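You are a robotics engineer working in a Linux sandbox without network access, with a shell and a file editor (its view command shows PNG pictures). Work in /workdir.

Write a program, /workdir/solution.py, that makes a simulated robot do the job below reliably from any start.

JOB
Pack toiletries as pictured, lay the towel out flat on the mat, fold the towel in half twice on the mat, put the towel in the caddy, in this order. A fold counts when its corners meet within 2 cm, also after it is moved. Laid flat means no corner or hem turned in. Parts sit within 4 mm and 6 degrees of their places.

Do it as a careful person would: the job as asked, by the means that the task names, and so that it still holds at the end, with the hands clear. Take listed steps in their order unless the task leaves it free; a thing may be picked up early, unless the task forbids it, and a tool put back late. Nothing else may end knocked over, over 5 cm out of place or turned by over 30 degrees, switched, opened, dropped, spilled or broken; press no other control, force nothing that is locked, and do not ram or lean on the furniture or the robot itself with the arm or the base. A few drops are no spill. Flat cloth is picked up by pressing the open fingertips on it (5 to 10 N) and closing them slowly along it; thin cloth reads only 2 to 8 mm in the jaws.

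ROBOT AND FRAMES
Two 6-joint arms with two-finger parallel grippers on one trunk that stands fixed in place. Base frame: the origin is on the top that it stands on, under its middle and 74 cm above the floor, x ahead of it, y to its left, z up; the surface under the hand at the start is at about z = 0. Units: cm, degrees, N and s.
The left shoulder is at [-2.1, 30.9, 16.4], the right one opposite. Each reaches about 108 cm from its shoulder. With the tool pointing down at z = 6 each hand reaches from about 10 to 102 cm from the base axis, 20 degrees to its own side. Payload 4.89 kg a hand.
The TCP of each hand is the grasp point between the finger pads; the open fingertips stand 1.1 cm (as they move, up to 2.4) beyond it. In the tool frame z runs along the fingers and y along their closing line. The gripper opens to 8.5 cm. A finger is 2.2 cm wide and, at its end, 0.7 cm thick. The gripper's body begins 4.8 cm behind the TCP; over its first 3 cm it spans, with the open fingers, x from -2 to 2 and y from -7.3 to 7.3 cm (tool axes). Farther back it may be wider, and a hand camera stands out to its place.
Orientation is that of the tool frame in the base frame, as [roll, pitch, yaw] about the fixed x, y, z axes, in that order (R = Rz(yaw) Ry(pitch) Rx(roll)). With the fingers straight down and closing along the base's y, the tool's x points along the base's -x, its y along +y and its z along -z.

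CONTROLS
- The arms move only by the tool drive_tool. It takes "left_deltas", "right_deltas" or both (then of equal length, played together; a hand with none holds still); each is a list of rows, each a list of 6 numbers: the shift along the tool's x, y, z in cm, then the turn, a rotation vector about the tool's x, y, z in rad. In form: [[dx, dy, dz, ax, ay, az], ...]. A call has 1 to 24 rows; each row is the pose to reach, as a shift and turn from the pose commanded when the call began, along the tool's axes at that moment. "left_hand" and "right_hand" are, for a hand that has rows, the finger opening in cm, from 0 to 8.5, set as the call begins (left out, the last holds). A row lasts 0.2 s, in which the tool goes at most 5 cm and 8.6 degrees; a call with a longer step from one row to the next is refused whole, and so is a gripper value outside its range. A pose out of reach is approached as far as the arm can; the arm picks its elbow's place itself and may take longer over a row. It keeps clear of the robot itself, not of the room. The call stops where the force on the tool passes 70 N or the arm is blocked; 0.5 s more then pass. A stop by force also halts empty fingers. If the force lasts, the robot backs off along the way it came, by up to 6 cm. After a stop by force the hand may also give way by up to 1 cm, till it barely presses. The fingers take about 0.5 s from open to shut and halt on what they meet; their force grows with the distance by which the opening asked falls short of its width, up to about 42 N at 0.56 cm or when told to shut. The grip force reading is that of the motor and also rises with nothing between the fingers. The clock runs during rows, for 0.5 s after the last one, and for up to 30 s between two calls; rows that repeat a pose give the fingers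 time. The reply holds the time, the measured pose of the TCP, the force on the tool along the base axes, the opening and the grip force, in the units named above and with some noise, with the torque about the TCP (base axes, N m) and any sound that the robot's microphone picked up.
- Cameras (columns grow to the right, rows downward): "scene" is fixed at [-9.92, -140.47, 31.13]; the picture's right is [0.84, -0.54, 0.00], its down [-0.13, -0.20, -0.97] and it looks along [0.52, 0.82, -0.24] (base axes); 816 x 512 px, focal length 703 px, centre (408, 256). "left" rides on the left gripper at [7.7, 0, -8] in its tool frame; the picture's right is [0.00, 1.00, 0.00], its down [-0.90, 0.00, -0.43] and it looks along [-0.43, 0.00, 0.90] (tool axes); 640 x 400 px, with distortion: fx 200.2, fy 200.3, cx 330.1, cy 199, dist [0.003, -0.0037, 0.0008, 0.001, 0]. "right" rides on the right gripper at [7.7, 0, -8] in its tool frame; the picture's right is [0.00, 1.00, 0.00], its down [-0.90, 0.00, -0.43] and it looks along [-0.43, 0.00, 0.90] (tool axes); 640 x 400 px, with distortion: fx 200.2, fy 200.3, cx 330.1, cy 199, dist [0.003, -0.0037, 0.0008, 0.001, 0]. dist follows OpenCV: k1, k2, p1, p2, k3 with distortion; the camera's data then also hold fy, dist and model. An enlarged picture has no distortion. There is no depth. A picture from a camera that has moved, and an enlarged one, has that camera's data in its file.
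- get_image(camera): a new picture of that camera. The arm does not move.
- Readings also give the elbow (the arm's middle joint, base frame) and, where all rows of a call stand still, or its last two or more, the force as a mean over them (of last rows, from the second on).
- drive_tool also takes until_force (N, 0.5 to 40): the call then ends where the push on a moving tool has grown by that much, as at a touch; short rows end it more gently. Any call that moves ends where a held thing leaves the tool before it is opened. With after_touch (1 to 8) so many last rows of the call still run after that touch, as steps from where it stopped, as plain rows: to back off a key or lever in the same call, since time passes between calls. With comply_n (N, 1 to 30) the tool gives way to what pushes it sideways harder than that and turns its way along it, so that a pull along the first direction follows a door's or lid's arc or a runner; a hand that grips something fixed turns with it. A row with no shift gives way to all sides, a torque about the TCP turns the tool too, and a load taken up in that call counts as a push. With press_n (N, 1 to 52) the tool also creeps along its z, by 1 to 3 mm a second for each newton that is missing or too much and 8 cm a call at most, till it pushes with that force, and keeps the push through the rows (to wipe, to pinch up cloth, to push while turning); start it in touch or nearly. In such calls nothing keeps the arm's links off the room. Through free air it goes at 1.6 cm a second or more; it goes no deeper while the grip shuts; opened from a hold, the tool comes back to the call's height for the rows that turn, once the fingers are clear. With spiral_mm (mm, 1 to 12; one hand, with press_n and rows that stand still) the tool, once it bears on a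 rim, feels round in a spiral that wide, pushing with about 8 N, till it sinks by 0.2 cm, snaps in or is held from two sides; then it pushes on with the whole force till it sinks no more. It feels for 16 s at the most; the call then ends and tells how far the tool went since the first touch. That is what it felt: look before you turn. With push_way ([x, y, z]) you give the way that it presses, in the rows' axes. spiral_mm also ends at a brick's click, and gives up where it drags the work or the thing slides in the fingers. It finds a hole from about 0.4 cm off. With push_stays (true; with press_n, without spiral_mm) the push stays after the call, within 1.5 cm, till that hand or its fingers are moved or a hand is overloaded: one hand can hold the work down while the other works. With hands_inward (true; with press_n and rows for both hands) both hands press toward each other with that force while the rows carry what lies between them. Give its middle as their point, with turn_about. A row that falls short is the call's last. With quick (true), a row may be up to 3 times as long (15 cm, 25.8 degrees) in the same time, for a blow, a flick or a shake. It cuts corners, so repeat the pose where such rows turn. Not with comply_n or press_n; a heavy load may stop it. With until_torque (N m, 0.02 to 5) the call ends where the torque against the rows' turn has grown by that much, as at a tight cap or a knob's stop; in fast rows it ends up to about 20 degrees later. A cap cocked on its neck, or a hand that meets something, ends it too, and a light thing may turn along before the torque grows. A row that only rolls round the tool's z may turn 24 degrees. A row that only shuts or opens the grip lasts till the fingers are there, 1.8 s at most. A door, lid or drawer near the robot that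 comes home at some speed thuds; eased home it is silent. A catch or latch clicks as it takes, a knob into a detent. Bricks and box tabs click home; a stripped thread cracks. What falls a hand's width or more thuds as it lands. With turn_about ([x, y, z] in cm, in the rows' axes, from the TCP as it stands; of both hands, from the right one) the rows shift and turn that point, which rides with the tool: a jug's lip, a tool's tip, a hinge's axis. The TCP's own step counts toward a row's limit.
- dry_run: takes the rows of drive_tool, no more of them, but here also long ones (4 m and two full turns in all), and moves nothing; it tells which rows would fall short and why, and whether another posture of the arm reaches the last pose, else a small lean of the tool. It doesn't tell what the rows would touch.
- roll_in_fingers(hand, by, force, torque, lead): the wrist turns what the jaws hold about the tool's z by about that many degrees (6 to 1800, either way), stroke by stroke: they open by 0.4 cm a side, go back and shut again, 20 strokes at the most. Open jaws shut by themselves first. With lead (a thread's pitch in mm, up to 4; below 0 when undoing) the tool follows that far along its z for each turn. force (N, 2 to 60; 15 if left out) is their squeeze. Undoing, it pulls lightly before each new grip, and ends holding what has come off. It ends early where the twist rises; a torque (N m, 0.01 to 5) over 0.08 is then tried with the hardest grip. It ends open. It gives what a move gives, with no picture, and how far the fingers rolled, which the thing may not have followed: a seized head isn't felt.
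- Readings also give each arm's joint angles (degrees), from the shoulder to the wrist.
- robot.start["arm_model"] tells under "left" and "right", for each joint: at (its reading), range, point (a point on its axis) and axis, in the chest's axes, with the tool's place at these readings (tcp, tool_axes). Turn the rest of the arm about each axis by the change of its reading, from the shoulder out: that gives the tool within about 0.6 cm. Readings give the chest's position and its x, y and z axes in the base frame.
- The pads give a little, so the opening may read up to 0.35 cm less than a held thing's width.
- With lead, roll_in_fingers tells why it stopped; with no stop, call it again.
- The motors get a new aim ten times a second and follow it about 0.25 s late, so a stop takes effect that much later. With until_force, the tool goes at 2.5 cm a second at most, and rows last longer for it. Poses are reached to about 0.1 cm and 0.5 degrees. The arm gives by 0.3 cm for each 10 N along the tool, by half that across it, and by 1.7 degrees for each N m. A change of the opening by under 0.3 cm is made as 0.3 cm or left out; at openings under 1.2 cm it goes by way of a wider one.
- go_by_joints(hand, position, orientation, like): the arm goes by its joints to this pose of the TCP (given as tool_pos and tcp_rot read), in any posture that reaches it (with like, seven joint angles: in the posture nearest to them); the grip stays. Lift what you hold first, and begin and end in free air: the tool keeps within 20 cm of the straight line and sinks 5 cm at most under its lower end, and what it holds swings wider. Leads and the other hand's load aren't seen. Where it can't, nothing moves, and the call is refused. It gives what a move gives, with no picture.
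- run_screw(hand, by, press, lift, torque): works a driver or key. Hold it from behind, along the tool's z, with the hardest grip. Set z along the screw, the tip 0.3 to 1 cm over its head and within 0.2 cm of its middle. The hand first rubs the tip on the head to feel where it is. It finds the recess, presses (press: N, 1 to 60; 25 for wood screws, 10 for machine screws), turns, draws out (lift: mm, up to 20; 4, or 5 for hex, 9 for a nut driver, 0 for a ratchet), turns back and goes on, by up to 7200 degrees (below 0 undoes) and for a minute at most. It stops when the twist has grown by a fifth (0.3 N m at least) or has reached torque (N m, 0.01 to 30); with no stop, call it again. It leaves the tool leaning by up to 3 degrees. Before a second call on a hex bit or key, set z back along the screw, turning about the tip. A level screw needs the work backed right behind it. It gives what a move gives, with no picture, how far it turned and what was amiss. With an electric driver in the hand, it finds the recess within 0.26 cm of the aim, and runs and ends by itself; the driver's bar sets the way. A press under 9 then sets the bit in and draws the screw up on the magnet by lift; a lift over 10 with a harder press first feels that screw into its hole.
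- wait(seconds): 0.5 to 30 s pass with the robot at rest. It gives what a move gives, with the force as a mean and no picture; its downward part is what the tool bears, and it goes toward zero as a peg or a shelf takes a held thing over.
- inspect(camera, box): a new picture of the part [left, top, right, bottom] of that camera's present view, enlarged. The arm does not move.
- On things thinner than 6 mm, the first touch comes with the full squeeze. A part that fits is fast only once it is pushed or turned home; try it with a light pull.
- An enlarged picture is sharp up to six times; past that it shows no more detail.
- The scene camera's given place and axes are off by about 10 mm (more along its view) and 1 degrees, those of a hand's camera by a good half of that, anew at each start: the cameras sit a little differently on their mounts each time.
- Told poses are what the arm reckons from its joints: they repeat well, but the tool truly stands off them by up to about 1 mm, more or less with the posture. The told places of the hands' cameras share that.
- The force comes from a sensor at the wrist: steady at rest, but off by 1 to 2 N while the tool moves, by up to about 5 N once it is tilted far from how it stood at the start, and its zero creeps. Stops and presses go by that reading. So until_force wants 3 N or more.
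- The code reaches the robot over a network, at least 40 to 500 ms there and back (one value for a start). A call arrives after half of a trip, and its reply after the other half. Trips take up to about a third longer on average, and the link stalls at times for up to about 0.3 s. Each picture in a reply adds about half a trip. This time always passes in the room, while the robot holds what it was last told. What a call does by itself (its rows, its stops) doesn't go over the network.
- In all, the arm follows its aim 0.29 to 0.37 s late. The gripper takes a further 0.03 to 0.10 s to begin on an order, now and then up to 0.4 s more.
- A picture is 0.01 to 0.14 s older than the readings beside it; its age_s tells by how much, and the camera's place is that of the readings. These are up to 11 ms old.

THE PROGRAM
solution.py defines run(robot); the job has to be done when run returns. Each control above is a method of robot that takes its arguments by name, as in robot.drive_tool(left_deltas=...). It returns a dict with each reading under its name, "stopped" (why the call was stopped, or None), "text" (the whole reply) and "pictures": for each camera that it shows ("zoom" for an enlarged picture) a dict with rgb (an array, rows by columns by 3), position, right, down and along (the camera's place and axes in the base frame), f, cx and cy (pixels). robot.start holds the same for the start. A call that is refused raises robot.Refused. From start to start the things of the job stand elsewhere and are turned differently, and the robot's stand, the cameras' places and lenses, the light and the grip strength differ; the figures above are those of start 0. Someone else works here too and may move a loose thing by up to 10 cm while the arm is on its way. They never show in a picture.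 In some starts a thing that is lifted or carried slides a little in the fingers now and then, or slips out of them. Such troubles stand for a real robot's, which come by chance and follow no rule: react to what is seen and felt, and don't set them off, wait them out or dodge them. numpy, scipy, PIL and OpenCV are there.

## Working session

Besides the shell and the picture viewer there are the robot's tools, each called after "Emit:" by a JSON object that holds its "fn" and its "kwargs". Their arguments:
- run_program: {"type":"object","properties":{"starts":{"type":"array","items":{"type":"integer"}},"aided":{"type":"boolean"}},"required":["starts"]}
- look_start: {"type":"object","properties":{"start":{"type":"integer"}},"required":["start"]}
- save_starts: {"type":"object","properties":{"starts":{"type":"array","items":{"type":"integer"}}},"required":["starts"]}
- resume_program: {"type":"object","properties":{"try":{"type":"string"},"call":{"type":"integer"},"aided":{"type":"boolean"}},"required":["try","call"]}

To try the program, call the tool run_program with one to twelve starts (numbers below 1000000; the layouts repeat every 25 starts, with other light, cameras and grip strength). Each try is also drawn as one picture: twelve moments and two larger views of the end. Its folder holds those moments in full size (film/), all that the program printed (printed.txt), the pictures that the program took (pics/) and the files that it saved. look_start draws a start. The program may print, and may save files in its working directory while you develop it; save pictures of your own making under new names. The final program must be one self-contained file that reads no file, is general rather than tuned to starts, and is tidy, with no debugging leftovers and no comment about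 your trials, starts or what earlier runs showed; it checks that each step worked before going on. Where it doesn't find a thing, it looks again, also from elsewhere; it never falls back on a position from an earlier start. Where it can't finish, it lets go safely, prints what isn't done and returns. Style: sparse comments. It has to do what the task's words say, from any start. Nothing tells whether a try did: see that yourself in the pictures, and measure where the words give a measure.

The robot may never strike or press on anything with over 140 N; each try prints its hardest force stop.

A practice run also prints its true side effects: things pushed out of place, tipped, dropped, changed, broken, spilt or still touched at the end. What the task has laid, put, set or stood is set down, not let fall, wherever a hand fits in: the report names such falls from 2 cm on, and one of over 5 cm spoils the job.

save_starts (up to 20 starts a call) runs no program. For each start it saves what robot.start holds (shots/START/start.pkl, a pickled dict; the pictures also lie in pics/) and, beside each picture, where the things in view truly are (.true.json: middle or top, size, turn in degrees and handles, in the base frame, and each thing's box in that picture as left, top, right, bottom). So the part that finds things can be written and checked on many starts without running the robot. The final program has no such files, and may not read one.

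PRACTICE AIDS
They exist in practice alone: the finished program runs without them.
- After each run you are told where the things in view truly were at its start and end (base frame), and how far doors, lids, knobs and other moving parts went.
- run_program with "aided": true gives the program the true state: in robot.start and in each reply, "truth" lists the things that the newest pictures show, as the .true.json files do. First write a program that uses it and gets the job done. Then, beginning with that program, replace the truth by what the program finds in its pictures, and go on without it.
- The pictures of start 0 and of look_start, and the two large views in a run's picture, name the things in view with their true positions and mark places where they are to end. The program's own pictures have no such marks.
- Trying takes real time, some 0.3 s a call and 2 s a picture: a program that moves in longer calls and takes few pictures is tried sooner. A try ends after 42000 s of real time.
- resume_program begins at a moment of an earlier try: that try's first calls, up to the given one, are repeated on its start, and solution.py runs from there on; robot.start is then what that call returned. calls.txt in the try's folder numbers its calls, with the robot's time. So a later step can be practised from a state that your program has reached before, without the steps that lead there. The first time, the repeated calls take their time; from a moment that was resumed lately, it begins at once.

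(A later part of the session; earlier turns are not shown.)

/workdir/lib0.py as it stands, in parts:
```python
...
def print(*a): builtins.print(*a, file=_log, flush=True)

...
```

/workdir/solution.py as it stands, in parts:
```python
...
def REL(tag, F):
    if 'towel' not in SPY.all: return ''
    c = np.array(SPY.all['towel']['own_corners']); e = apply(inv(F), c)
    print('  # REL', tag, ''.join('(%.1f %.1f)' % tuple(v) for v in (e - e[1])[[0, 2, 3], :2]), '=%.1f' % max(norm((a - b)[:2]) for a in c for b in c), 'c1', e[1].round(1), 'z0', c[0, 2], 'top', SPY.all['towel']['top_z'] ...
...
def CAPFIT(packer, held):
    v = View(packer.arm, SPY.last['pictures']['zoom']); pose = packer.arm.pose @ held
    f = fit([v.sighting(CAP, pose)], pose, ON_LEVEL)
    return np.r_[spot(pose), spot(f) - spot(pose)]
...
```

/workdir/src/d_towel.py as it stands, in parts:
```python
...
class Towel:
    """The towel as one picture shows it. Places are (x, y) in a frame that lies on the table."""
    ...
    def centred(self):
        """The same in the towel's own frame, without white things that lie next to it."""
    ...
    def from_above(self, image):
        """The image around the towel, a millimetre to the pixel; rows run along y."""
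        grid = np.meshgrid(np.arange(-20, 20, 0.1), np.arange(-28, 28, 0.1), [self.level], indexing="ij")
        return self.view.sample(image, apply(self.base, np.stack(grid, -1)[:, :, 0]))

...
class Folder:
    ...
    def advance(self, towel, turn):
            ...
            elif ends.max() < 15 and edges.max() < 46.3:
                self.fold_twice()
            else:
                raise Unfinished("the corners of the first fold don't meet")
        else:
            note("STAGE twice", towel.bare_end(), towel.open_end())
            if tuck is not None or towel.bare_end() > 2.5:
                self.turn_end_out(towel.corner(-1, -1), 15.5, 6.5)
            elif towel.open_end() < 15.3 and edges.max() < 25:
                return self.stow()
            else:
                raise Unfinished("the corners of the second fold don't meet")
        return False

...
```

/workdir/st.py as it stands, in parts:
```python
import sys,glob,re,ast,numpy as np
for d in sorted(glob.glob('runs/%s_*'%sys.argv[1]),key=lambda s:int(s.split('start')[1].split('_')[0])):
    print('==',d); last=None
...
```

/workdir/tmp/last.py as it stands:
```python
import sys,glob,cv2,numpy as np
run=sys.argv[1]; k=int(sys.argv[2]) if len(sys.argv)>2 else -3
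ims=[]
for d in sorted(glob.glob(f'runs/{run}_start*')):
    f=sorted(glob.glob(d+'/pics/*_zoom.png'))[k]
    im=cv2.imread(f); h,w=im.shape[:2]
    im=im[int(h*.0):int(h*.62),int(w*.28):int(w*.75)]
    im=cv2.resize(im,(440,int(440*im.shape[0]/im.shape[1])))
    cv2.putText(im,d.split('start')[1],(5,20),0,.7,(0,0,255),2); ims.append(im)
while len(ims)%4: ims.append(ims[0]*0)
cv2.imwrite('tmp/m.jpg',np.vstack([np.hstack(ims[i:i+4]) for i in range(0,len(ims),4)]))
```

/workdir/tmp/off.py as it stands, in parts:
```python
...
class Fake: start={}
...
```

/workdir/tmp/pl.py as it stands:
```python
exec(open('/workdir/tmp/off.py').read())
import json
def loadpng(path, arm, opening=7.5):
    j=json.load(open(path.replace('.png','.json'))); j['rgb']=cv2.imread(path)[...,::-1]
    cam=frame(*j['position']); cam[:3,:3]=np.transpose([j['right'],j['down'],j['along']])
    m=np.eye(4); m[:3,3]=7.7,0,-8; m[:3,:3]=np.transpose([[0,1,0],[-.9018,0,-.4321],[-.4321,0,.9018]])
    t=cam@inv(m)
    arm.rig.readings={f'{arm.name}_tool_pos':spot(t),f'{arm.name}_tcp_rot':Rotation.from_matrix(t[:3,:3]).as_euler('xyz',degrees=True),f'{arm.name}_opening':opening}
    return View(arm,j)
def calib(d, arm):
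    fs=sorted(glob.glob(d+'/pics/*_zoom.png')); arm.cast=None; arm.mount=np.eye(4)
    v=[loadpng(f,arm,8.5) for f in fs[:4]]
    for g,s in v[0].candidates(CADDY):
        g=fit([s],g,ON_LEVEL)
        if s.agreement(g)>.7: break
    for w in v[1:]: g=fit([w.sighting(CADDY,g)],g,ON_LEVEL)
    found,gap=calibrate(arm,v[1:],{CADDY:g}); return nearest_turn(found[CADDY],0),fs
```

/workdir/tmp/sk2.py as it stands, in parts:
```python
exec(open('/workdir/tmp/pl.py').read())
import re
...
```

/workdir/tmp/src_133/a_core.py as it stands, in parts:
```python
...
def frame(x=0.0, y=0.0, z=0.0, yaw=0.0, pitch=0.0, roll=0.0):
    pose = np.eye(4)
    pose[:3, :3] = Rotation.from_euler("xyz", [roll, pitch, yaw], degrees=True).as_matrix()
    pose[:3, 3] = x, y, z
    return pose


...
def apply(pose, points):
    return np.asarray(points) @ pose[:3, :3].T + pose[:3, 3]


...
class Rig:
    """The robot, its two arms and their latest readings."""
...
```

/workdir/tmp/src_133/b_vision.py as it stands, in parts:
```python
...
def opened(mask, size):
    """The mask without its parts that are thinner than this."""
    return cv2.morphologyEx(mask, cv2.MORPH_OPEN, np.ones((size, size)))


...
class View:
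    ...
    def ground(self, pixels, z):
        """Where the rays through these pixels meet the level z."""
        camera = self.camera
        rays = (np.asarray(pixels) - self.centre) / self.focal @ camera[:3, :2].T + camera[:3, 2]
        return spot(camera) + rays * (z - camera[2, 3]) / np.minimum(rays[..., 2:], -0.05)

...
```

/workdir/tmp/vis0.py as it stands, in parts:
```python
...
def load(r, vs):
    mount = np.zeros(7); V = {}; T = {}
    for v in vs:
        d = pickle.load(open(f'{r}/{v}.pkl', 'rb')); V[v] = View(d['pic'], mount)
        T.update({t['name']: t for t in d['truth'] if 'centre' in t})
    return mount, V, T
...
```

```bash
cd /workdir && sed -i 's/towel.open_end() < 15.3/towel.open_end() < 15.5/' src/d_towel.py; ./build.sh final; cat > tmp/tidy.py <<'EOF'
import ast,re,collections
s=open('/workdir/solution.py').read(); t=ast.parse(s)
print('lines',s.count('\n'),'long',[i+1 for i,l in enumerate(s.split('\n')) if len(l)>120])
print('leftovers',re.findall(r'\bnote\(|REL\(|[^.]where\(|CAPFIT|truth|\bopen\(|pickle|SPY|shortfall',s))
names=[n.name for n in ast.walk(t) if isinstance(n,(ast.FunctionDef,ast.ClassDef))]+[n.id for n in ast.walk(t) if isinstance(n,ast.Name) and isinstance(n.ctx,ast.Store)]
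print('unused',[n for n in set(names) if len(re.findall(r'\b'+n+r'\b',s))<2])
EOF
python3 tmp/tidy.py; diff tmp/final_133.py solution.py; cp solution.py tmp/final_142.py; rm -rf tmp/src_142; cp -r src tmp/src_142
```

```text
lines 1414 long []
leftovers ['gwhere(', 'gwhere(']
unused []
989,991c989,992
<     def shortfall(self):
<         """During the second fold: by how much the upper half will end short, told by its first stripe."""
<         across, along = np.arange(2, 5), np.arange(27, 10, -0.05)
---
>     def miss(self):
>         """During the second fold: how far ahead and left of its goal the upper half will end.
>         Its first stripe tells, with the crease and the near hem."""
>         across, along = np.arange(-3, 4, 0.05), np.arange(27, 12, -0.05)
993,995c994,999
<         cloth, teal = (self.view.sample(mask, apply(self.base, grid)).sum(1) > 1 for mask in (self.area, self.stripes))
<         crease, stripe = along[np.argmax(cloth)], along[1 + np.argmax(teal[:-1] > teal[1:])]
<         return 1.32 * (stripe - 17.8) - 0.65 * (crease - 21.8)
---
>         cloth, teal = (self.view.sample(mask, apply(self.base, grid)) for mask in (self.area, self.stripes))
>         on_cloth, on_teal = (mask[:, across > 2].mean(1) > 0.5 for mask in (cloth, teal))
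>         first, last = np.argmax(on_teal), 1 + np.argmax(on_teal[:-1] > on_teal[1:])
>         crease, hem = along[np.argmax(on_cloth)], across[np.argmax(cloth[-1])]
>         stripe_end = across[-1 - np.argmin(teal[(3 * first + last) // 4, ::-1])]
>         return np.array([0.58 * stripe_end + 0.72 * hem + 0.12, 1.32 * (along[last] - 17.8) - 0.65 * (crease - 21.8)])
1006a1011,1015
>     def open_end(self):
>         """Folded twice: the width of the open end, which grows as the halves lie askew."""
>         x, y = self.outline().T
>         return np.ptp(x[y < y.min() + 4])
> 
1075,1076c1084,1085
<                 self.turn_end_out(towel.corner(-1, -1), 6.5)
<             elif ends.max() < 17 and edges.max() < 25:
---
>                 self.turn_end_out(towel.corner(-1, -1), 15.5, 6.5)
>             elif towel.open_end() < 15.5 and edges.max() < 25:
1248c1257,1258
<             return corner, corner + (ahead, np.clip(hand[1] - corner[1] - 0.85 * held.shortfall(), 8, 12.5))
---
>             x, y = hand - corner - (1, 0.85) * held.miss()
>             return corner, corner + (ahead + np.clip((x - ahead) / 2, -1, 0.6), np.clip(y, 8, 12.5))
1252c1262,1263
<         self.turn_end_out(corners[arm])
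---
>         hand = apply(inv(towel.base), spot(arm.pose))
>         self.turn_end_out(corners[arm], max(15.5, hand[1] - corners[arm][1] + 4.7), 2.5)
1294,1295c1305,1307
<     def turn_end_out(self, corner, opening=2.5):
<         stroke = [(17, 8), (15.5, 3), (9, 2.8), (6.5, 3.8), (3, 4), (3, 8)]
---
>     def turn_end_out(self, corner, landing, opening):
>         """The fingers come down behind the end that lies turned back, and roll it over."""
>         stroke = [(landing + 1.5, 8), (landing, 3), (9, 2.8), (6.5, 3.8), (3, 4), (3, 8)]
```

Emit:
{"fn": "run_program", "kwargs": {"starts": [741,700,701,702,703,704,705,706,708,719,723,724]}}

```text
start 741: the program ran to its end; ended at 483 s after 220 calls; force stops 0; side effects: none; picture: runs/142_start741/film.png
truly, at the start (base frame, cm): caddy middle [36.0, -41.6, 1.6], turned -90.0 degrees; soap dish middle [31.5, -18.5, 1.3], turned -90.0 degrees; pink soap middle [40.0, -18.5, 1.6], turned -85.0 degrees; travel shampoo middle [46.0, -26.6, 5.1], turned 0.0 degrees; soap dish lid middle [48.3, -18.5, 1.5], turned -90.0 degrees; shampoo cap middle [35.0, -26.6, 1.3], turned 90.0 degrees; towel middle [38.4, 29.2, 0.4], its own corners [[26.7, 53.2, 0.3], [22.6, 9.3, 0.4], [50.0, 5.8, 0.4], [53.2, 49.7, 0.9]], 100% lying open; mat top [38.5, 17.0, 0.2], turned -90.0 degrees; caddy top [31.3, -41.6, 0.4], turned -90.0 degrees; caddy leaflet middle [64.6, -32.0, 13.3], turned -90.0 degrees; white toiletry tray middle [40.0, -21.0, 0.6], turned -90.0 degrees; mosquito trap middle [47.0, 54.5, 6.8], turned -90.0 degrees
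truly, at the end (base frame, cm): caddy middle [36.1, -41.7, 1.6], turned -90.0 degrees; soap dish middle [48.9, -37.9, 1.3], turned -90.0 degrees; pink soap middle [48.8, -37.9, 2.0], turned -91.0 degrees; travel shampoo middle [48.8, -47.5, 5.1], turned -90.0 degrees; soap dish lid middle [48.9, -37.9, 2.6], turned -90.0 degrees; shampoo cap middle [48.8, -47.5, 9.5], turned 90.0 degrees; towel middle [31.1, -41.9, 1.6], its own corners [[21.4, -34.8, 2.4], [21.9, -34.7, 0.7], [21.7, -34.7, 1.3], [20.1, -35.6, 1.6]], 27% lying open; mat top [38.5, 17.0, 0.2], turned -90.0 degrees; caddy top [31.4, -41.6, 0.4], turned -90.0 degrees; emergency lantern middle [47.3, 66.4, 7.5], turned -90.0 degrees; mosquito trap middle [47.0, 54.5, 6.8], turned -90.0 degrees; caddy leaflet middle [64.6, -32.0, 13.3], turned -90.0 degrees; green lead middle [32.0, 63.8, 0.2]; charging chart middle [63.8, 89.0, 18.7], turned -90.0 degrees; white toiletry tray middle [40.0, -21.0, 0.6], turned -90.0 degrees

start 700: the program ran to its end; ended at 457 s after 205 calls; force stops 0; side effects: none; picture: runs/142_start700/film.png
truly, at the start (base frame, cm): caddy middle [29.4, -91.4, 1.6], turned -90.0 degrees; soap dish middle [29.2, -68.5, 1.3], turned -92.0 degrees; pink soap middle [37.7, -68.8, 1.6], turned -87.0 degrees; travel shampoo middle [43.5, -77.0, 5.1], turned -2.0 degrees; soap dish lid middle [46.0, -69.0, 1.5], turned -92.0 degrees; shampoo cap middle [32.5, -76.7, 1.3], turned 88.0 degrees; towel middle [33.1, -20.3, 0.4], its own corners [[21.3, 3.8, 0.3], [17.3, -40.1, 0.5], [44.6, -43.6, 0.4], [48.3, -0.3, 0.3]], 100% lying open; mat top [38.5, -33.0, 0.2], turned -90.0 degrees; caddy top [24.7, -91.4, 0.4], turned -90.0 degrees; mosquito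 trap middle [47.0, 4.5, 6.8], turned -90.0 degrees; emergency lantern middle [47.3, 16.4, 7.5], turned -90.0 degrees; green lead middle [32.0, 13.8, 0.2]; wifi router middle [48.1, 27.8, 7.3], turned -90.0 degrees; yellow lead middle [22.5, 10.3, 0.2]; white toiletry tray middle [37.7, -71.3, 0.6], turned -92.0 degrees; green small plug middle [34.2, 28.5, 0.5], turned 0.0 degrees
truly, at the end (base frame, cm): caddy middle [29.5, -91.5, 1.6], turned -90.0 degrees; soap dish middle [42.2, -87.7, 1.3], turned -91.0 degrees; travel shampoo middle [42.2, -97.3, 5.1], turned -90.0 degrees; soap dish lid middle [42.2, -87.7, 2.6], turned -91.0 degrees; shampoo cap middle [42.2, -97.3, 9.5], turned 88.0 degrees; towel middle [24.8, -91.8, 1.7], its own corners [[15.6, -84.3, 2.4], [15.7, -84.4, 0.7], [15.3, -84.3, 1.3], [14.3, -84.8, 1.7]], 27% lying open; mat top [38.5, -33.0, 0.2], turned -90.0 degrees; caddy top [24.8, -91.4, 0.4], turned -90.0 degrees; charging chart middle [63.9, 39.0, 18.7], turned -90.0 degrees; battery pack middle [47.1, 61.2, 6.9], turned -90.0 degrees; wifi router middle [48.1, 27.8, 7.3], turned -90.0 degrees; caddy leaflet middle [64.6, -82.0, 13.3], turned -90.0 degrees; green small plug middle [34.2, 28.5, 0.5], turned 0.0 degrees; green wide plug middle [29.8, 28.7, 0.5], turned 0.0 degrees; yellow small plug middle [24.7, 24.2, 0.6], turned 0.0 degrees; emergency lantern middle [47.3, 16.4, 7.5], turned -90.0 degrees

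start 701: the program ran to its end; ended at 515 s after 246 calls; force stops 0; side effects: none; picture: runs/142_start701/film.png
truly, at the start (base frame, cm): caddy middle [33.5, -93.0, 1.6], turned -91.0 degrees; soap dish middle [27.1, -69.8, 1.3], turned -86.0 degrees; pink soap middle [35.5, -69.3, 1.6], turned -81.0 degrees; travel shampoo middle [42.0, -77.0, 5.1], turned 4.0 degrees; soap dish lid middle [43.8, -68.8, 1.5], turned -86.0 degrees; shampoo cap middle [31.0, -77.7, 1.3], turned 94.0 degrees; towel middle [33.3, -21.4, 0.4], its own corners [[19.5, 1.7, 0.7], [19.1, -42.4, 0.4], [46.7, -43.8, 0.4], [46.9, -0.2, 0.3]], 100% lying open; mat top [38.5, -33.0, 0.2], turned -90.0 degrees; caddy top [28.8, -92.9, 0.4], turned -91.0 degrees; mosquito trap middle [47.0, 4.5, 6.8], turned -90.0 degrees; emergency lantern middle [47.3, 16.4, 7.5], turned -90.0 degrees; green lead middle [32.0, 13.8, 0.2]; wifi router middle [48.1, 27.8, 7.3], turned -90.0 degrees; white toiletry tray middle [35.7, -71.8, 0.6], turned -86.0 degrees
truly, at the end (base frame, cm): caddy middle [33.6, -93.1, 1.6], turned -91.0 degrees; soap dish middle [46.4, -89.6, 1.3], turned -92.0 degrees; travel shampoo middle [46.2, -99.1, 5.1], turned -91.0 degrees; soap dish lid middle [46.4, -89.6, 2.7], turned -92.0 degrees; shampoo cap middle [46.2, -99.1, 9.5], turned 99.0 degrees; towel middle [28.4, -93.2, 1.6], its own corners [[19.2, -85.5, 2.6], [19.6, -85.8, 0.7], [18.9, -85.4, 1.4], [18.2, -86.1, 1.9]], 27% lying open; mat top [38.5, -33.0, 0.2], turned -90.0 degrees; caddy top [28.9, -93.0, 0.4], turned -91.0 degrees; charging chart middle [63.9, 39.0, 18.7], turned -90.0 degrees; battery pack middle [47.1, 61.2, 6.9], turned -90.0 degrees; caddy leaflet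 middle [63.8, -81.8, 13.3], turned -92.0 degrees; wifi router middle [48.1, 27.8, 7.3], turned -90.0 degrees; green small plug middle [34.2, 28.5, 0.5], turned 0.0 degrees; green wide plug middle [29.8, 28.7, 0.5], turned 0.0 degrees; yellow small plug middle [24.7, 24.2, 0.6], turned 0.0 degrees; emergency lantern middle [47.3, 16.4, 7.5], turned -90.0 degrees

start 702: the program ran to its end; ended at 534 s after 226 calls; force stops 0; side effects: none; picture: runs/142_start702/film.png
truly, at the start (base frame, cm): caddy middle [32.4, -62.6, 1.6], turned -88.0 degrees; soap dish middle [29.8, -39.4, 1.3], turned -90.0 degrees; pink soap middle [38.3, -39.4, 1.6], turned -85.0 degrees; travel shampoo middle [44.3, -47.5, 5.1], turned 0.0 degrees; soap dish lid middle [46.6, -39.4, 1.5], turned -90.0 degrees; shampoo cap middle [33.3, -47.5, 1.3], turned 90.0 degrees; towel middle [38.0, 10.5, 0.4], its own corners [[29.3, 35.7, 0.7], [20.0, -7.4, 0.4], [46.8, -14.0, 0.4], [54.9, 29.1, 1.0]], 100% lying open; mat top [38.5, -3.0, 0.2], turned -90.0 degrees; caddy top [27.7, -62.7, 0.4], turned -88.0 degrees
truly, at the end (base frame, cm): caddy middle [32.4, -62.6, 1.6], turned -88.0 degrees; soap dish middle [45.0, -58.3, 1.3], turned -88.0 degrees; pink soap middle [45.1, -58.3, 2.0], turned -88.0 degrees; travel shampoo middle [45.4, -67.9, 5.1], turned -88.0 degrees; soap dish lid middle [45.0, -58.3, 2.6], turned -88.0 degrees; shampoo cap middle [45.4, -67.9, 9.5], turned 92.0 degrees; towel middle [27.5, -63.0, 1.6], its own corners [[18.1, -56.0, 2.5], [18.0, -56.0, 0.7], [17.9, -55.8, 1.3], [16.8, -56.5, 1.7]], 26% lying open; mat top [38.5, -3.0, 0.2], turned -90.0 degrees; caddy top [27.7, -62.8, 0.4], turned -88.0 degrees; emergency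 lantern middle [47.3, 46.4, 7.5], turned -90.0 degrees; mosquito trap middle [46.3, 34.8, 6.8], turned -84.0 degrees; wifi router middle [48.1, 57.8, 7.3], turned -90.0 degrees; green lead middle [32.0, 43.8, 0.2]; caddy leaflet middle [64.6, -52.0, 13.3], turned -90.0 degrees; green small plug middle [34.2, 58.5, 0.5], turned 0.0 degrees; light switch rocker middle [73.5, -85.0, 45.3], turned to 7.0 degrees (shut -7.0, open 7.0)
truly, parts that move: light switch rocker turns from -7 (shut) to 7 (open) degrees: 7 at the start, 7 to 7 on the way, 7 at the end

start 703: the program ran to its end; ended at 440 s after 223 calls; force stops 0; side effects: none; picture: runs/142_start703/film.png
truly, at the start (base frame, cm): caddy middle [36.1, -41.2, 1.6], turned -90.0 degrees; soap dish middle [32.0, -18.7, 1.3], turned -90.0 degrees; pink soap middle [40.5, -18.7, 1.6], turned -85.0 degrees; travel shampoo middle [46.5, -26.8, 5.1], turned 0.0 degrees; soap dish lid middle [48.8, -18.7, 1.5], turned -90.0 degrees; shampoo cap middle [35.5, -26.8, 1.3], turned 90.0 degrees; towel middle [37.9, 29.8, 0.4], its own corners [[21.7, 51.1, 1.0], [26.3, 7.3, 0.4], [53.8, 9.3, 0.4], [48.1, 50.4, 0.3]], 100% lying open; mat top [38.5, 17.0, 0.2], turned -90.0 degrees; caddy top [31.4, -41.2, 0.4], turned -90.0 degrees; caddy leaflet middle [64.6, -32.0, 13.3], turned -90.0 degrees; white toiletry tray middle [40.5, -21.2, 0.6], turned -90.0 degrees
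truly, at the end (base frame, cm): caddy middle [36.2, -41.2, 1.6], turned -90.0 degrees; soap dish middle [48.9, -37.3, 1.3], turned -90.0 degrees; pink soap middle [48.9, -37.3, 2.0], turned -90.0 degrees; travel shampoo middle [48.9, -46.9, 5.1], turned -90.0 degrees; soap dish lid middle [48.9, -37.3, 2.6], turned -90.0 degrees; shampoo cap middle [48.9, -46.9, 9.5], turned 90.0 degrees; towel middle [31.2, -41.8, 1.7], its own corners [[21.0, -35.0, 2.5], [21.6, -35.0, 0.7], [21.3, -34.7, 1.3], [20.6, -35.5, 1.8]], 27% lying open; mat top [38.5, 17.0, 0.2], turned -90.0 degrees; caddy top [31.5, -41.2, 0.4], turned -90.0 degrees; emergency lantern middle [47.3, 66.4, 7.5], turned -90.0 degrees; mosquito trap middle [46.6, 55.2, 6.8], turned -94.0 degrees; wifi router middle [48.1, 77.8, 7.3], turned -90.0 degrees; caddy leaflet middle [64.6, -32.0, 13.3], turned -90.0 degrees; green lead middle [32.0, 63.8, 0.2]; green small plug middle [34.2, 78.5, 0.5], turned 0.0 degrees; green wide plug middle [29.8, 78.7, 0.5], turned 0.0 degrees

start 704: the program ran to its end; ended at 454 s after 213 calls; force stops 0; side effects: none; picture: runs/142_start704/film.png
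truly, at the start (base frame, cm): caddy middle [35.2, -51.2, 1.6], turned -92.0 degrees; soap dish middle [31.5, -28.5, 1.3], turned -90.0 degrees; pink soap middle [40.0, -28.5, 1.6], turned -85.0 degrees; travel shampoo middle [46.0, -36.6, 5.1], turned 0.0 degrees; soap dish lid middle [48.3, -28.5, 1.5], turned -90.0 degrees; shampoo cap middle [35.0, -36.6, 1.3], turned 90.0 degrees; towel middle [33.2, 20.2, 0.4], its own corners [[20.5, 43.8, 0.5], [18.2, -0.3, 0.4], [45.7, -2.5, 0.4], [47.0, 40.6, 0.1]], 100% lying open; mat top [38.5, 7.0, 0.2], turned -90.0 degrees; caddy top [30.6, -51.0, 0.4], turned -92.0 degrees; caddy leaflet middle [64.6, -42.0, 13.3], turned -90.0 degrees; white toiletry tray middle [40.0, -31.0, 0.6], turned -90.0 degrees
truly, at the end (base frame, cm): caddy middle [35.3, -51.2, 1.6], turned -92.0 degrees; soap dish middle [48.1, -47.9, 1.3], turned -92.0 degrees; pink soap middle [48.0, -47.9, 2.0], turned -92.0 degrees; travel shampoo middle [47.8, -57.5, 5.1], turned -92.0 degrees; soap dish lid middle [48.1, -47.9, 2.6], turned -92.0 degrees; shampoo cap middle [47.8, -57.5, 9.5], turned 87.0 degrees; towel middle [30.6, -51.4, 1.6], its own corners [[21.3, -44.0, 2.4], [21.4, -44.0, 0.7], [21.1, -44.1, 1.3], [20.4, -44.4, 1.7]], 26% lying open; mat top [38.5, 7.0, 0.2], turned -90.0 degrees; caddy top [30.6, -51.1, 0.4], turned -92.0 degrees; mosquito trap middle [46.9, 44.4, 6.8], turned -91.0 degrees; caddy leaflet middle [64.6, -42.0, 13.3], turned -90.0 degrees; green lead middle [32.0, 53.8, 0.2]; yellow lead middle [22.5, 50.3, 0.2]; charging chart middle [63.9, 79.0, 18.7], turned -90.0 degrees; white toiletry tray middle [40.0, -31.0, 0.6], turned -90.0 degrees

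start 705: the program ran to its end; ended at 452 s after 218 calls; force stops 0; side effects: none; picture: runs/142_start705/film.png
truly, at the start (base frame, cm): caddy middle [36.5, -41.8, 1.6], turned -90.0 degrees; soap dish middle [31.5, -18.5, 1.3], turned -90.0 degrees; pink soap middle [40.0, -18.5, 1.6], turned -85.0 degrees; travel shampoo middle [46.0, -26.6, 5.1], turned 0.0 degrees; soap dish lid middle [48.3, -18.5, 1.5], turned -90.0 degrees; shampoo cap middle [35.0, -26.6, 1.3], turned 90.0 degrees; towel middle [32.9, 29.8, 0.4], its own corners [[20.5, 53.7, 0.5], [17.4, 9.7, 0.5], [44.8, 6.7, 0.4], [47.3, 49.9, 0.4]], 100% lying open; mat top [38.5, 17.0, 0.2], turned -90.0 degrees; caddy top [31.8, -41.8, 0.4], turned -90.0 degrees; caddy leaflet middle [64.7, -31.9, 13.3], turned -90.0 degrees; white toiletry tray middle [40.0, -21.0, 0.6], turned -90.0 degrees; mosquito trap middle [47.0, 54.5, 6.8], turned -90.0 degrees
truly, at the end (base frame, cm): caddy middle [36.5, -41.9, 1.6], turned -90.0 degrees; soap dish middle [49.1, -38.1, 1.3], turned -90.0 degrees; pink soap middle [49.0, -38.2, 2.0], turned -90.0 degrees; travel shampoo middle [49.2, -47.7, 5.1], turned -90.0 degrees; soap dish lid middle [49.1, -38.1, 2.6], turned -90.0 degrees; shampoo cap middle [49.2, -47.7, 9.5], turned 88.0 degrees; towel middle [31.5, -41.8, 1.6], its own corners [[21.6, -35.2, 2.5], [22.3, -34.8, 0.7], [21.8, -34.7, 1.4], [20.4, -35.5, 1.7]], 27% lying open; mat top [38.5, 17.0, 0.2], turned -90.0 degrees; caddy top [31.8, -41.9, 0.4], turned -90.0 degrees; emergency lantern middle [47.3, 66.4, 7.5], turned -90.0 degrees; mosquito trap middle [47.0, 54.5, 6.8], turned -90.0 degrees; caddy leaflet middle [64.7, -31.9, 13.3], turned -90.0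 degrees; green lead middle [32.0, 63.8, 0.2]; yellow lead middle [22.5, 60.3, 0.2]; charging chart middle [63.8, 89.0, 18.7], turned -90.0 degrees; white toiletry tray middle [40.0, -21.0, 0.6], turned -90.0 degrees

start 706: the program ran to its end; ended at 475 s after 220 calls; force stops 0; side effects: none; picture: runs/142_start706/film.png
truly, at the start (base frame, cm): caddy middle [34.5, -92.2, 1.6], turned -89.0 degrees; soap dish middle [30.7, -69.4, 1.3], turned -89.0 degrees; pink soap middle [39.2, -69.3, 1.6], turned -84.0 degrees; travel shampoo middle [45.3, -77.4, 5.1], turned 1.0 degrees; soap dish lid middle [47.5, -69.3, 1.5], turned -89.0 degrees; shampoo cap middle [34.3, -77.5, 1.3], turned 91.0 degrees; towel middle [34.6, -21.3, 0.4], its own corners [[21.6, 2.2, 1.0], [19.6, -41.8, 0.4], [47.1, -44.2, 0.4], [49.1, -0.2, 0.3]], 100% lying open; mat top [38.5, -33.0, 0.2], turned -90.0 degrees; caddy top [29.8, -92.3, 0.4], turned -89.0 degrees; mosquito trap middle [47.0, 4.5, 6.8], turned -90.0 degrees; emergency lantern middle [47.3, 16.4, 7.5], turned -90.0 degrees; green lead middle [32.0, 13.8, 0.2]; yellow lead middle [22.5, 10.3, 0.2]; white toiletry tray middle [39.2, -71.8, 0.6], turned -89.0 degrees; wifi router middle [48.1, 27.8, 7.3], turned -90.0 degrees; yellow small plug middle [24.7, 24.2, 0.6], turned 0.0 degrees
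truly, at the end (base frame, cm): caddy middle [34.5, -92.3, 1.6], turned -90.0 degrees; soap dish middle [47.2, -88.4, 1.3], turned -90.0 degrees; pink soap middle [47.2, -88.5, 2.0], turned -89.0 degrees; travel shampoo middle [47.3, -98.0, 5.1], turned -90.0 degrees; soap dish lid middle [47.2, -88.4, 2.6], turned -90.0 degrees; shampoo cap middle [47.3, -98.0, 9.5], turned 91.0 degrees; towel middle [29.3, -92.8, 1.6], its own corners [[19.7, -85.5, 2.4], [20.0, -85.9, 0.7], [19.8, -85.4, 1.3], [19.2, -85.8, 1.8]], 27% lying open; mat top [38.5, -33.0, 0.2], turned -90.0 degrees; caddy top [29.8, -92.3, 0.4], turned -90.0 degrees; charging chart middle [63.9, 39.0, 18.7], turned -90.0 degrees; battery pack middle [47.1, 61.2, 6.9], turned -90.0 degrees; caddy leaflet middle [64.6, -82.0, 13.3], turned -90.0 degrees; wifi router middle [48.1, 27.8, 7.3], turned -90.0 degrees; green small plug middle [34.2, 28.5, 0.5], turned 0.0 degrees; green wide plug middle [29.8, 28.7, 0.5], turned 0.0 degrees; yellow small plug middle [24.7, 24.2, 0.6], turned 0.0 degrees

start 708: the program ran to its end; ended at 526 s after 241 calls; force stops 0; side effects: none; picture: runs/142_start708/film.png
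truly, at the start (base frame, cm): caddy middle [31.1, -61.9, 1.6], turned -94.0 degrees; soap dish middle [31.5, -38.5, 1.3], turned -90.0 degrees; pink soap middle [40.0, -38.5, 1.6], turned -85.0 degrees; travel shampoo middle [46.0, -46.6, 5.1], turned 0.0 degrees; soap dish lid middle [48.3, -38.5, 1.5], turned -90.0 degrees; shampoo cap middle [35.0, -46.6, 1.3], turned 90.0 degrees; towel middle [37.8, 10.8, 0.5], its own corners [[23.0, 33.2, 1.0], [25.0, -10.7, 0.4], [52.3, -10.6, 0.4], [48.9, 29.9, 1.5]], 99% lying open; mat top [38.5, -3.0, 0.2], turned -90.0 degrees; caddy top [26.4, -61.5, 0.4], turned -94.0 degrees; white toiletry tray middle [40.0, -41.0, 0.6], turned -90.0 degrees
truly, at the end (base frame, cm): caddy middle [31.2, -61.9, 1.6], turned -94.0 degrees; soap dish middle [44.2, -59.1, 1.3], turned -94.0 degrees; pink soap middle [44.1, -59.0, 2.0], turned -95.0 degrees; travel shampoo middle [43.4, -68.6, 5.1], turned -94.0 degrees; soap dish lid middle [44.2, -59.1, 2.6], turned -94.0 degrees; shampoo cap middle [43.4, -68.6, 9.5], turned 85.0 degrees; towel middle [26.4, -62.4, 1.6], its own corners [[17.9, -54.5, 2.6], [17.9, -54.2, 0.7], [16.8, -54.1, 1.5], [17.2, -54.5, 2.0]], 27% lying open; mat top [38.5, -3.0, 0.2], turned -90.0 degrees; caddy top [26.5, -61.6, 0.4], turned -94.0 degrees; emergency lantern middle [47.3, 46.4, 7.5], turned -90.0 degrees; mosquito trap middle [47.0, 34.5, 6.8], turned -90.0 degrees; green lead middle [32.0, 43.8, 0.2]; caddy leaflet middle [64.6, -52.0, 13.3], turned -90.0 degrees; charging chart middle [63.8, 69.0, 18.7], turned -90.0 degrees; white toiletry tray middle [40.0, -41.0, 0.6], turned -90.0 degrees

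start 719: the program ran to its end; ended at 531 s after 226 calls; force stops 0; side effects: none; picture: runs/142_start719/film.png
truly, at the start (base frame, cm): caddy middle [36.5, -37.1, 1.6], turned -92.0 degrees; soap dish middle [22.2, -14.2, 1.3], turned -87.0 degrees; pink soap middle [30.7, -13.8, 1.6], turned -82.0 degrees; travel shampoo middle [37.1, -21.6, 5.1], turned 3.0 degrees; soap dish lid middle [39.0, -13.4, 1.5], turned -87.0 degrees; shampoo cap middle [26.1, -22.1, 1.3], turned 93.0 degrees; towel middle [37.0, 34.7, 0.5], its own corners [[17.9, 53.5, 0.3], [27.9, 11.3, 0.4], [54.9, 16.2, 0.4], [44.6, 54.8, 2.0]], 100% lying open; mat top [38.5, 22.0, 0.2], turned -90.0 degrees; caddy top [31.8, -36.9, 0.4], turned -92.0 degrees; caddy leaflet middle [64.6, -27.0, 13.3], turned -90.0 degrees; white toiletry tray middle [30.8, -16.3, 0.6], turned -87.0 degrees
truly, at the end (base frame, cm): caddy middle [36.5, -37.2, 1.6], turned -92.0 degrees; soap dish middle [49.4, -33.9, 1.3], turned -92.0 degrees; travel shampoo middle [49.0, -43.4, 5.1], turned -92.0 degrees; soap dish lid middle [49.4, -33.9, 2.6], turned -92.0 degrees; shampoo cap middle [49.0, -43.4, 9.5], turned 91.0 degrees; towel middle [31.9, -37.2, 1.6], its own corners [[21.9, -30.1, 2.4], [22.4, -30.3, 0.7], [22.0, -30.0, 1.3], [21.4, -30.8, 1.8]], 26% lying open; mat top [38.5, 22.0, 0.2], turned -90.0 degrees; caddy top [31.8, -37.0, 0.4], turned -92.0 degrees; emergency lantern middle [47.3, 71.4, 7.5], turned -90.0 degrees; mosquito trap middle [47.0, 59.5, 6.8], turned -90.0 degrees; wifi router middle [48.1, 82.8, 7.3], turned -90.0 degrees; caddy leaflet middle [64.6, -27.0, 13.3], turned -90.0 degrees; green lead middle [32.0, 68.8, 0.2]; charging chart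 middle [63.9, 94.0, 18.7], turned -90.0 degrees

start 723: the program ran to its end; ended at 450 s after 225 calls; force stops 0; side effects: none; picture: runs/142_start723/film.png
truly, at the start (base frame, cm): caddy middle [36.0, -43.1, 1.6], turned -91.0 degrees; soap dish middle [31.5, -18.5, 1.3], turned -90.0 degrees; pink soap middle [40.0, -18.5, 1.6], turned -85.0 degrees; travel shampoo middle [46.0, -26.6, 5.1], turned 0.0 degrees; soap dish lid middle [48.3, -18.5, 1.5], turned -90.0 degrees; shampoo cap middle [35.0, -26.6, 1.3], turned 90.0 degrees; towel middle [33.5, 29.6, 0.4], its own corners [[16.9, 50.6, 0.4], [22.3, 6.8, 0.4], [49.8, 9.3, 0.4], [43.9, 52.7, 0.1]], 100% lying open; mat top [38.5, 17.0, 0.2], turned -90.0 degrees; caddy top [31.3, -43.0, 0.4], turned -91.0 degrees; caddy leaflet middle [64.6, -32.0, 13.3], turned -90.0 degrees; white toiletry tray middle [40.0, -21.0, 0.6], turned -90.0 degrees; mosquito trap middle [47.0, 54.8, 6.9], turned -90.0 degrees
truly, at the end (base frame, cm): caddy middle [35.9, -43.1, 1.6], turned -91.0 degrees; soap dish middle [48.7, -39.4, 1.3], turned -91.0 degrees; pink soap middle [48.6, -39.5, 2.0], turned -91.0 degrees; travel shampoo middle [48.6, -49.0, 5.1], turned -91.0 degrees; soap dish lid middle [48.7, -39.4, 2.6], turned -91.0 degrees; shampoo cap middle [48.6, -49.0, 9.5], turned 88.0 degrees; towel middle [31.3, -43.9, 1.6], its own corners [[21.9, -36.5, 2.4], [22.1, -36.5, 0.7], [21.3, -36.4, 1.3], [21.2, -37.0, 1.8]], 27% lying open; mat top [38.5, 17.0, 0.2], turned -90.0 degrees; caddy top [31.2, -43.0, 0.4], turned -91.0 degrees; emergency lantern middle [47.3, 66.4, 7.5], turned -90.0 degrees; wifi router middle [48.1, 77.8, 7.3], turned -90.0 degrees; mosquito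 trap middle [46.7, 53.9, 6.8], turned -85.0 degrees; green lead middle [32.0, 63.8, 0.2]; caddy leaflet middle [64.6, -32.0, 13.3], turned -90.0 degrees; green small plug middle [34.2, 78.5, 0.5], turned 0.0 degrees; charging chart middle [63.8, 89.0, 18.7], turned -90.0 degrees

start 724: the program ran to its end; ended at 552 s after 224 calls; force stops 0; side effects: none; picture: runs/142_start724/film.png
truly, at the start (base frame, cm): caddy middle [34.4, -61.9, 1.6], turned -93.0 degrees; soap dish middle [29.7, -38.5, 1.3], turned -90.0 degrees; pink soap middle [38.2, -38.5, 1.6], turned -85.0 degrees; travel shampoo middle [44.3, -46.5, 5.1], turned 0.0 degrees; soap dish lid middle [46.5, -38.4, 1.5], turned -90.0 degrees; shampoo cap middle [33.3, -46.6, 1.3], turned 90.0 degrees; towel middle [37.8, 11.1, 0.5], its own corners [[23.9, 33.9, 0.9], [24.3, -10.3, 0.4], [51.9, -10.5, 0.4], [49.6, 30.0, 0.4]], 100% lying open; mat top [38.5, -3.0, 0.2], turned -90.0 degrees; caddy top [29.7, -61.7, 0.4], turned -93.0 degrees; white toiletry tray middle [38.2, -41.0, 0.6], turned -90.0 degrees; caddy leaflet middle [64.6, -52.0, 13.3], turned -90.0 degrees; mosquito trap middle [46.6, 35.1, 6.9], turned -93.0 degrees
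truly, at the end (base frame, cm): caddy middle [34.4, -62.0, 1.6], turned -94.0 degrees; soap dish middle [47.4, -59.0, 1.3], turned -93.0 degrees; pink soap middle [47.3, -59.0, 2.0], turned -93.0 degrees; travel shampoo middle [46.7, -68.6, 5.1], turned -94.0 degrees; soap dish lid middle [47.4, -59.0, 2.6], turned -93.0 degrees; shampoo cap middle [46.7, -68.6, 9.5], turned 87.0 degrees; towel middle [29.9, -62.2, 1.6], its own corners [[20.3, -54.8, 2.2], [20.8, -54.7, 0.7], [20.2, -54.6, 1.3], [19.9, -55.4, 1.8]], 27% lying open; mat top [38.5, -3.0, 0.2], turned -90.0 degrees; caddy top [29.7, -61.7, 0.4], turned -94.0 degrees; emergency lantern middle [47.3, 46.4, 7.5], turned -90.0 degrees; wifi router middle [48.1, 57.8, 7.3], turned -90.0 degrees; mosquito trap middle [46.8, 34.4, 6.8], turned -88.0 degrees; green lead middle [32.0, 43.8, 0.2]; caddy leaflet middle [64.6, -52.0, 13.3], turned -90.0 degrees; green small plug middle [34.2, 58.5, 0.5], turned 0.0 degrees; yellow small plug middle [24.7, 54.2, 0.6], turned 0.0 degrees
```

```bash
cd /workdir && cat runs/142_*/printed.txt | head; python3 tmp/last.py 142; grep -h -B1 "STAGE once" runs/141_*/log.txt runs/121_*/log.txt | grep sides | sed -E 's/.*\] \[([^]]*)\] (None|-?[0-9.]+) .*/\1/' | awk '{m=$1>$2?$1:$2; printf "%s ", m}'; echo; grep -h "STAGE twice" runs/141_*/log.txt | awk '{printf "%s ", $4}'
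```

```text
44.44 44.07 44.18 44.49 44.51 44.76 44.17 44. 45.42 44.37 43.95 44.59 44.63 44.05 44.87 43.73 44.73 44.15 45.04 44.86 44.1 
1.00 0.80 0.10 1.20 1.10 0.90 0.50 0.60 0.80 0.40 
```

View /workdir/tmp/m.jpg

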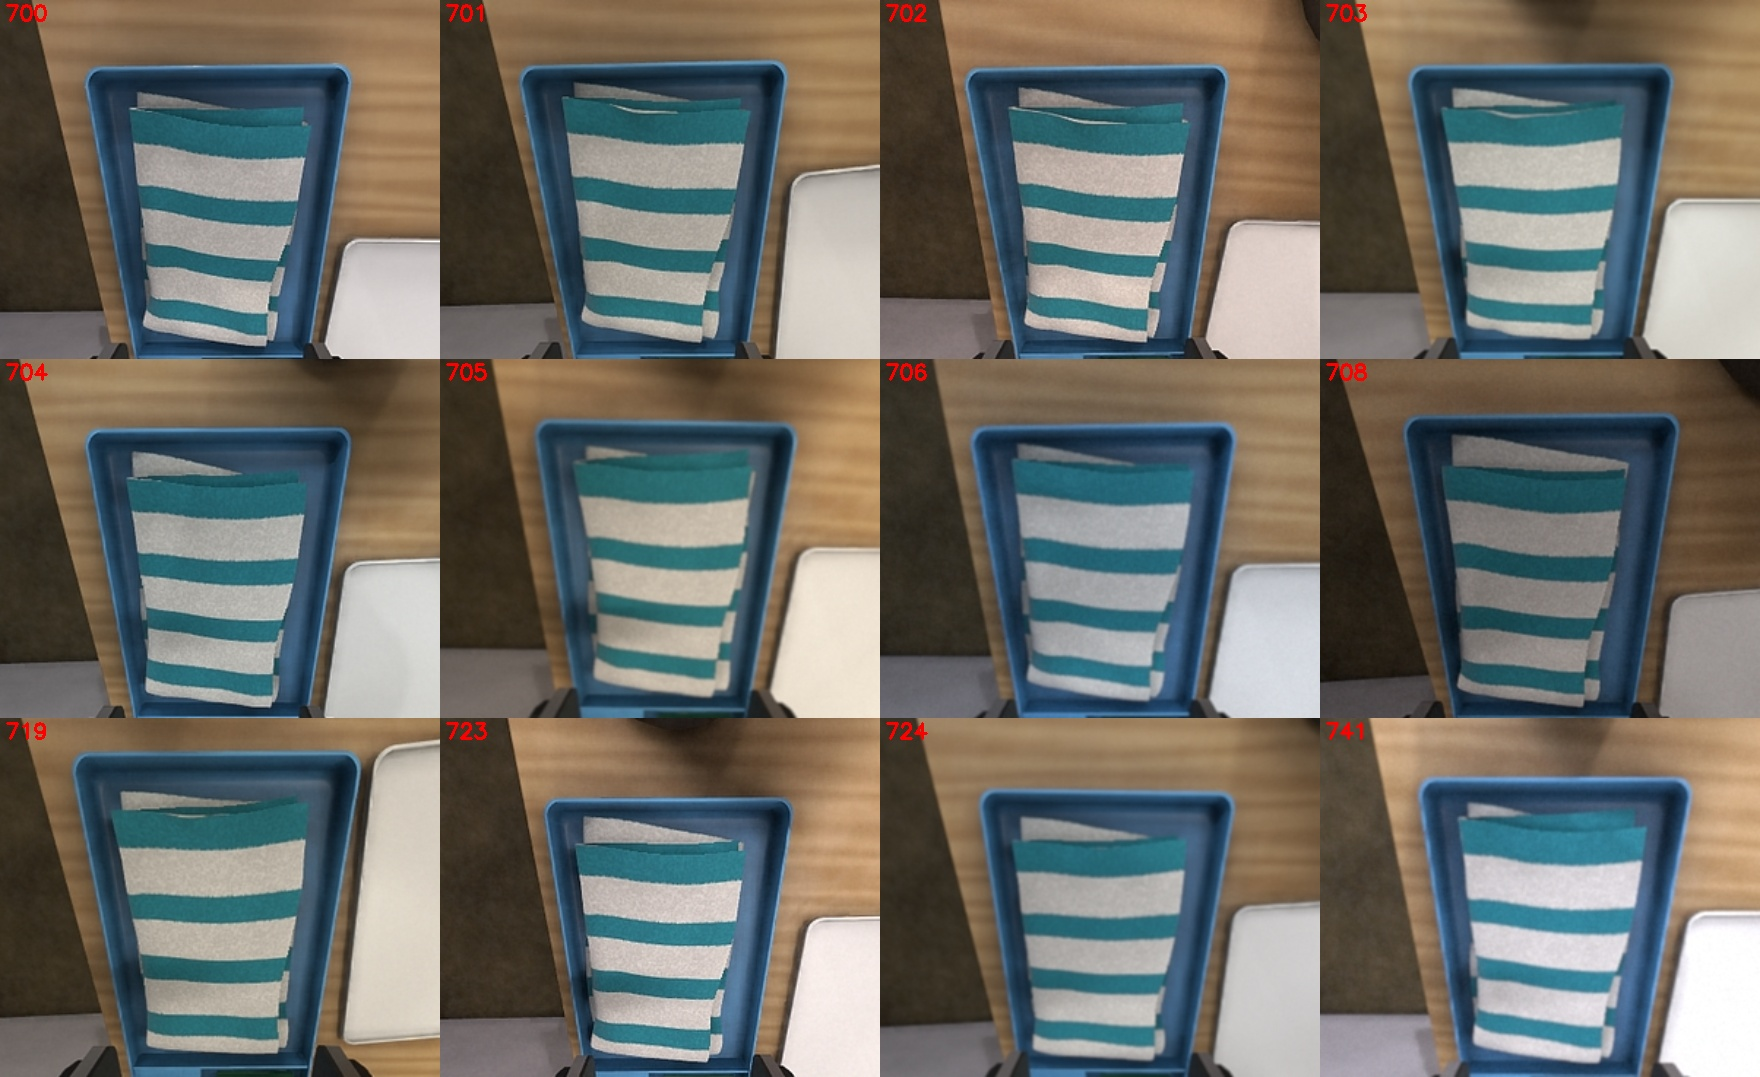

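```bash
cd /workdir && cat tmp/last.py; cat > tmp/cs.py <<'EOF'
exec(open('/workdir/tmp/pl.py').read())
rig=Rig(Fake()); ims=[]
def gap(v,base,z):
    t=Towel(v,base).centred()
    def pts(m,h): return apply(inv(t.base),v.ground(np.argwhere(m)[:,::-1],h))[:,:2]
    te=pts(opened(t.stripes,3),1.8+z); tc=te[np.argmax(te@(1,-1))]
    wh=pts(opened(t.area&(1-cv2.dilate(t.stripes,np.ones((5,5)))),3),.8+z); wh=wh[(wh[:,1]<tc[1]+.5)&(wh[:,0]>3)]
    d=tc-wh[np.argmax(wh@(1,-1))] if len(wh) else np.zeros(2)
    return t,d
for d in sorted(glob.glob('runs/%s_*'%sys.argv[1])):
    _,fs=calib(d,rig.right); J=[json.load(open(f.replace('.png','.json'))) for f in fs]
    k=[i for i,j in enumerate(J) if abs(j['position'][2]-36)<.4][-1]
    arm=rig.left if J[k]['position'][1]>6 else rig.right; rig.left.cast=None
    if arm is rig.left: loadpng([f for f,j in zip(fs,J) if abs(j['position'][2]-24)<.4 and j['position'][1]>15][0],arm)
    t1,g1=gap(loadpng(fs[k],arm,8.5),frame(36,J[k]['position'][1]-8),0)
    t2,g2=gap(loadpng(fs[-3],rig.right),frame(30,J[-3]['position'][1],0,-90),.25)
    print(d[-3:],'mat',g1,'%.1f'%norm(g1),'end',g2,'%.1f'%norm(g2))
    for t in (t1,t2):
        im=np.stack([t.from_above(t.view.rgb[...,c]) for c in (2,1,0)],-1)[110:290,145:415].astype(np.uint8).copy(); cv2.putText(im,d[-3:],(2,14),0,.45,(0,0,255),1); ims.append(im)
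while len(ims)%6: ims.append(ims[0]*0)
cv2.imwrite('tmp/m.jpg',np.vstack([np.hstack(ims[i:i+6]) for i in range(0,len(ims),6)]))
EOF
python3 tmp/cs.py 142
```

```text
import sys,glob,cv2,numpy as np
run=sys.argv[1]; k=int(sys.argv[2]) if len(sys.argv)>2 else -3
ims=[]
for d in sorted(glob.glob(f'runs/{run}_start*')):
    f=sorted(glob.glob(d+'/pics/*_zoom.png'))[k]
    im=cv2.imread(f); h,w=im.shape[:2]
    im=im[int(h*.0):int(h*.62),int(w*.28):int(w*.75)]
    im=cv2.resize(im,(440,int(440*im.shape[0]/im.shape[1])))
    cv2.putText(im,d.split('start')[1],(5,20),0,.7,(0,0,255),2); ims.append(im)
while len(ims)%4: ims.append(ims[0]*0)
cv2.imwrite('tmp/m.jpg',np.vstack([np.hstack(ims[i:i+4]) for i in range(0,len(ims),4)]))
700 mat [0.8  1.23] 1.5 end [0. 0.] 0.0
701 mat [0. 0.] 0.0 end [0. 0.] 0.0
702 mat [0.86 1.3 ] 1.6 end [3.04 1.02] 3.2
703 mat [1.05 1.1 ] 1.5 end [1.55 1.13] 1.9
704 mat [0.91 1.17] 1.5 end [1.08 1.66] 2.0
705 mat [0. 0.] 0.0 end [0. 0.] 0.0
706 mat [0.04 1.35] 1.4 end [0. 0.] 0.0
708 mat [0.49 1.57] 1.6 end [1.41 1.79] 2.3
719 mat [1.73 1.08] 2.0 end [1.05 1.12] 1.5
723 mat [1.16 1.22] 1.7 end [1.63 1.8 ] 2.4
724 mat [0.45 1.3 ] 1.4 end [1.55 1.59] 2.2
741 mat [1.04 1.  ] 1.4 end [0. 0.] 0.0
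```

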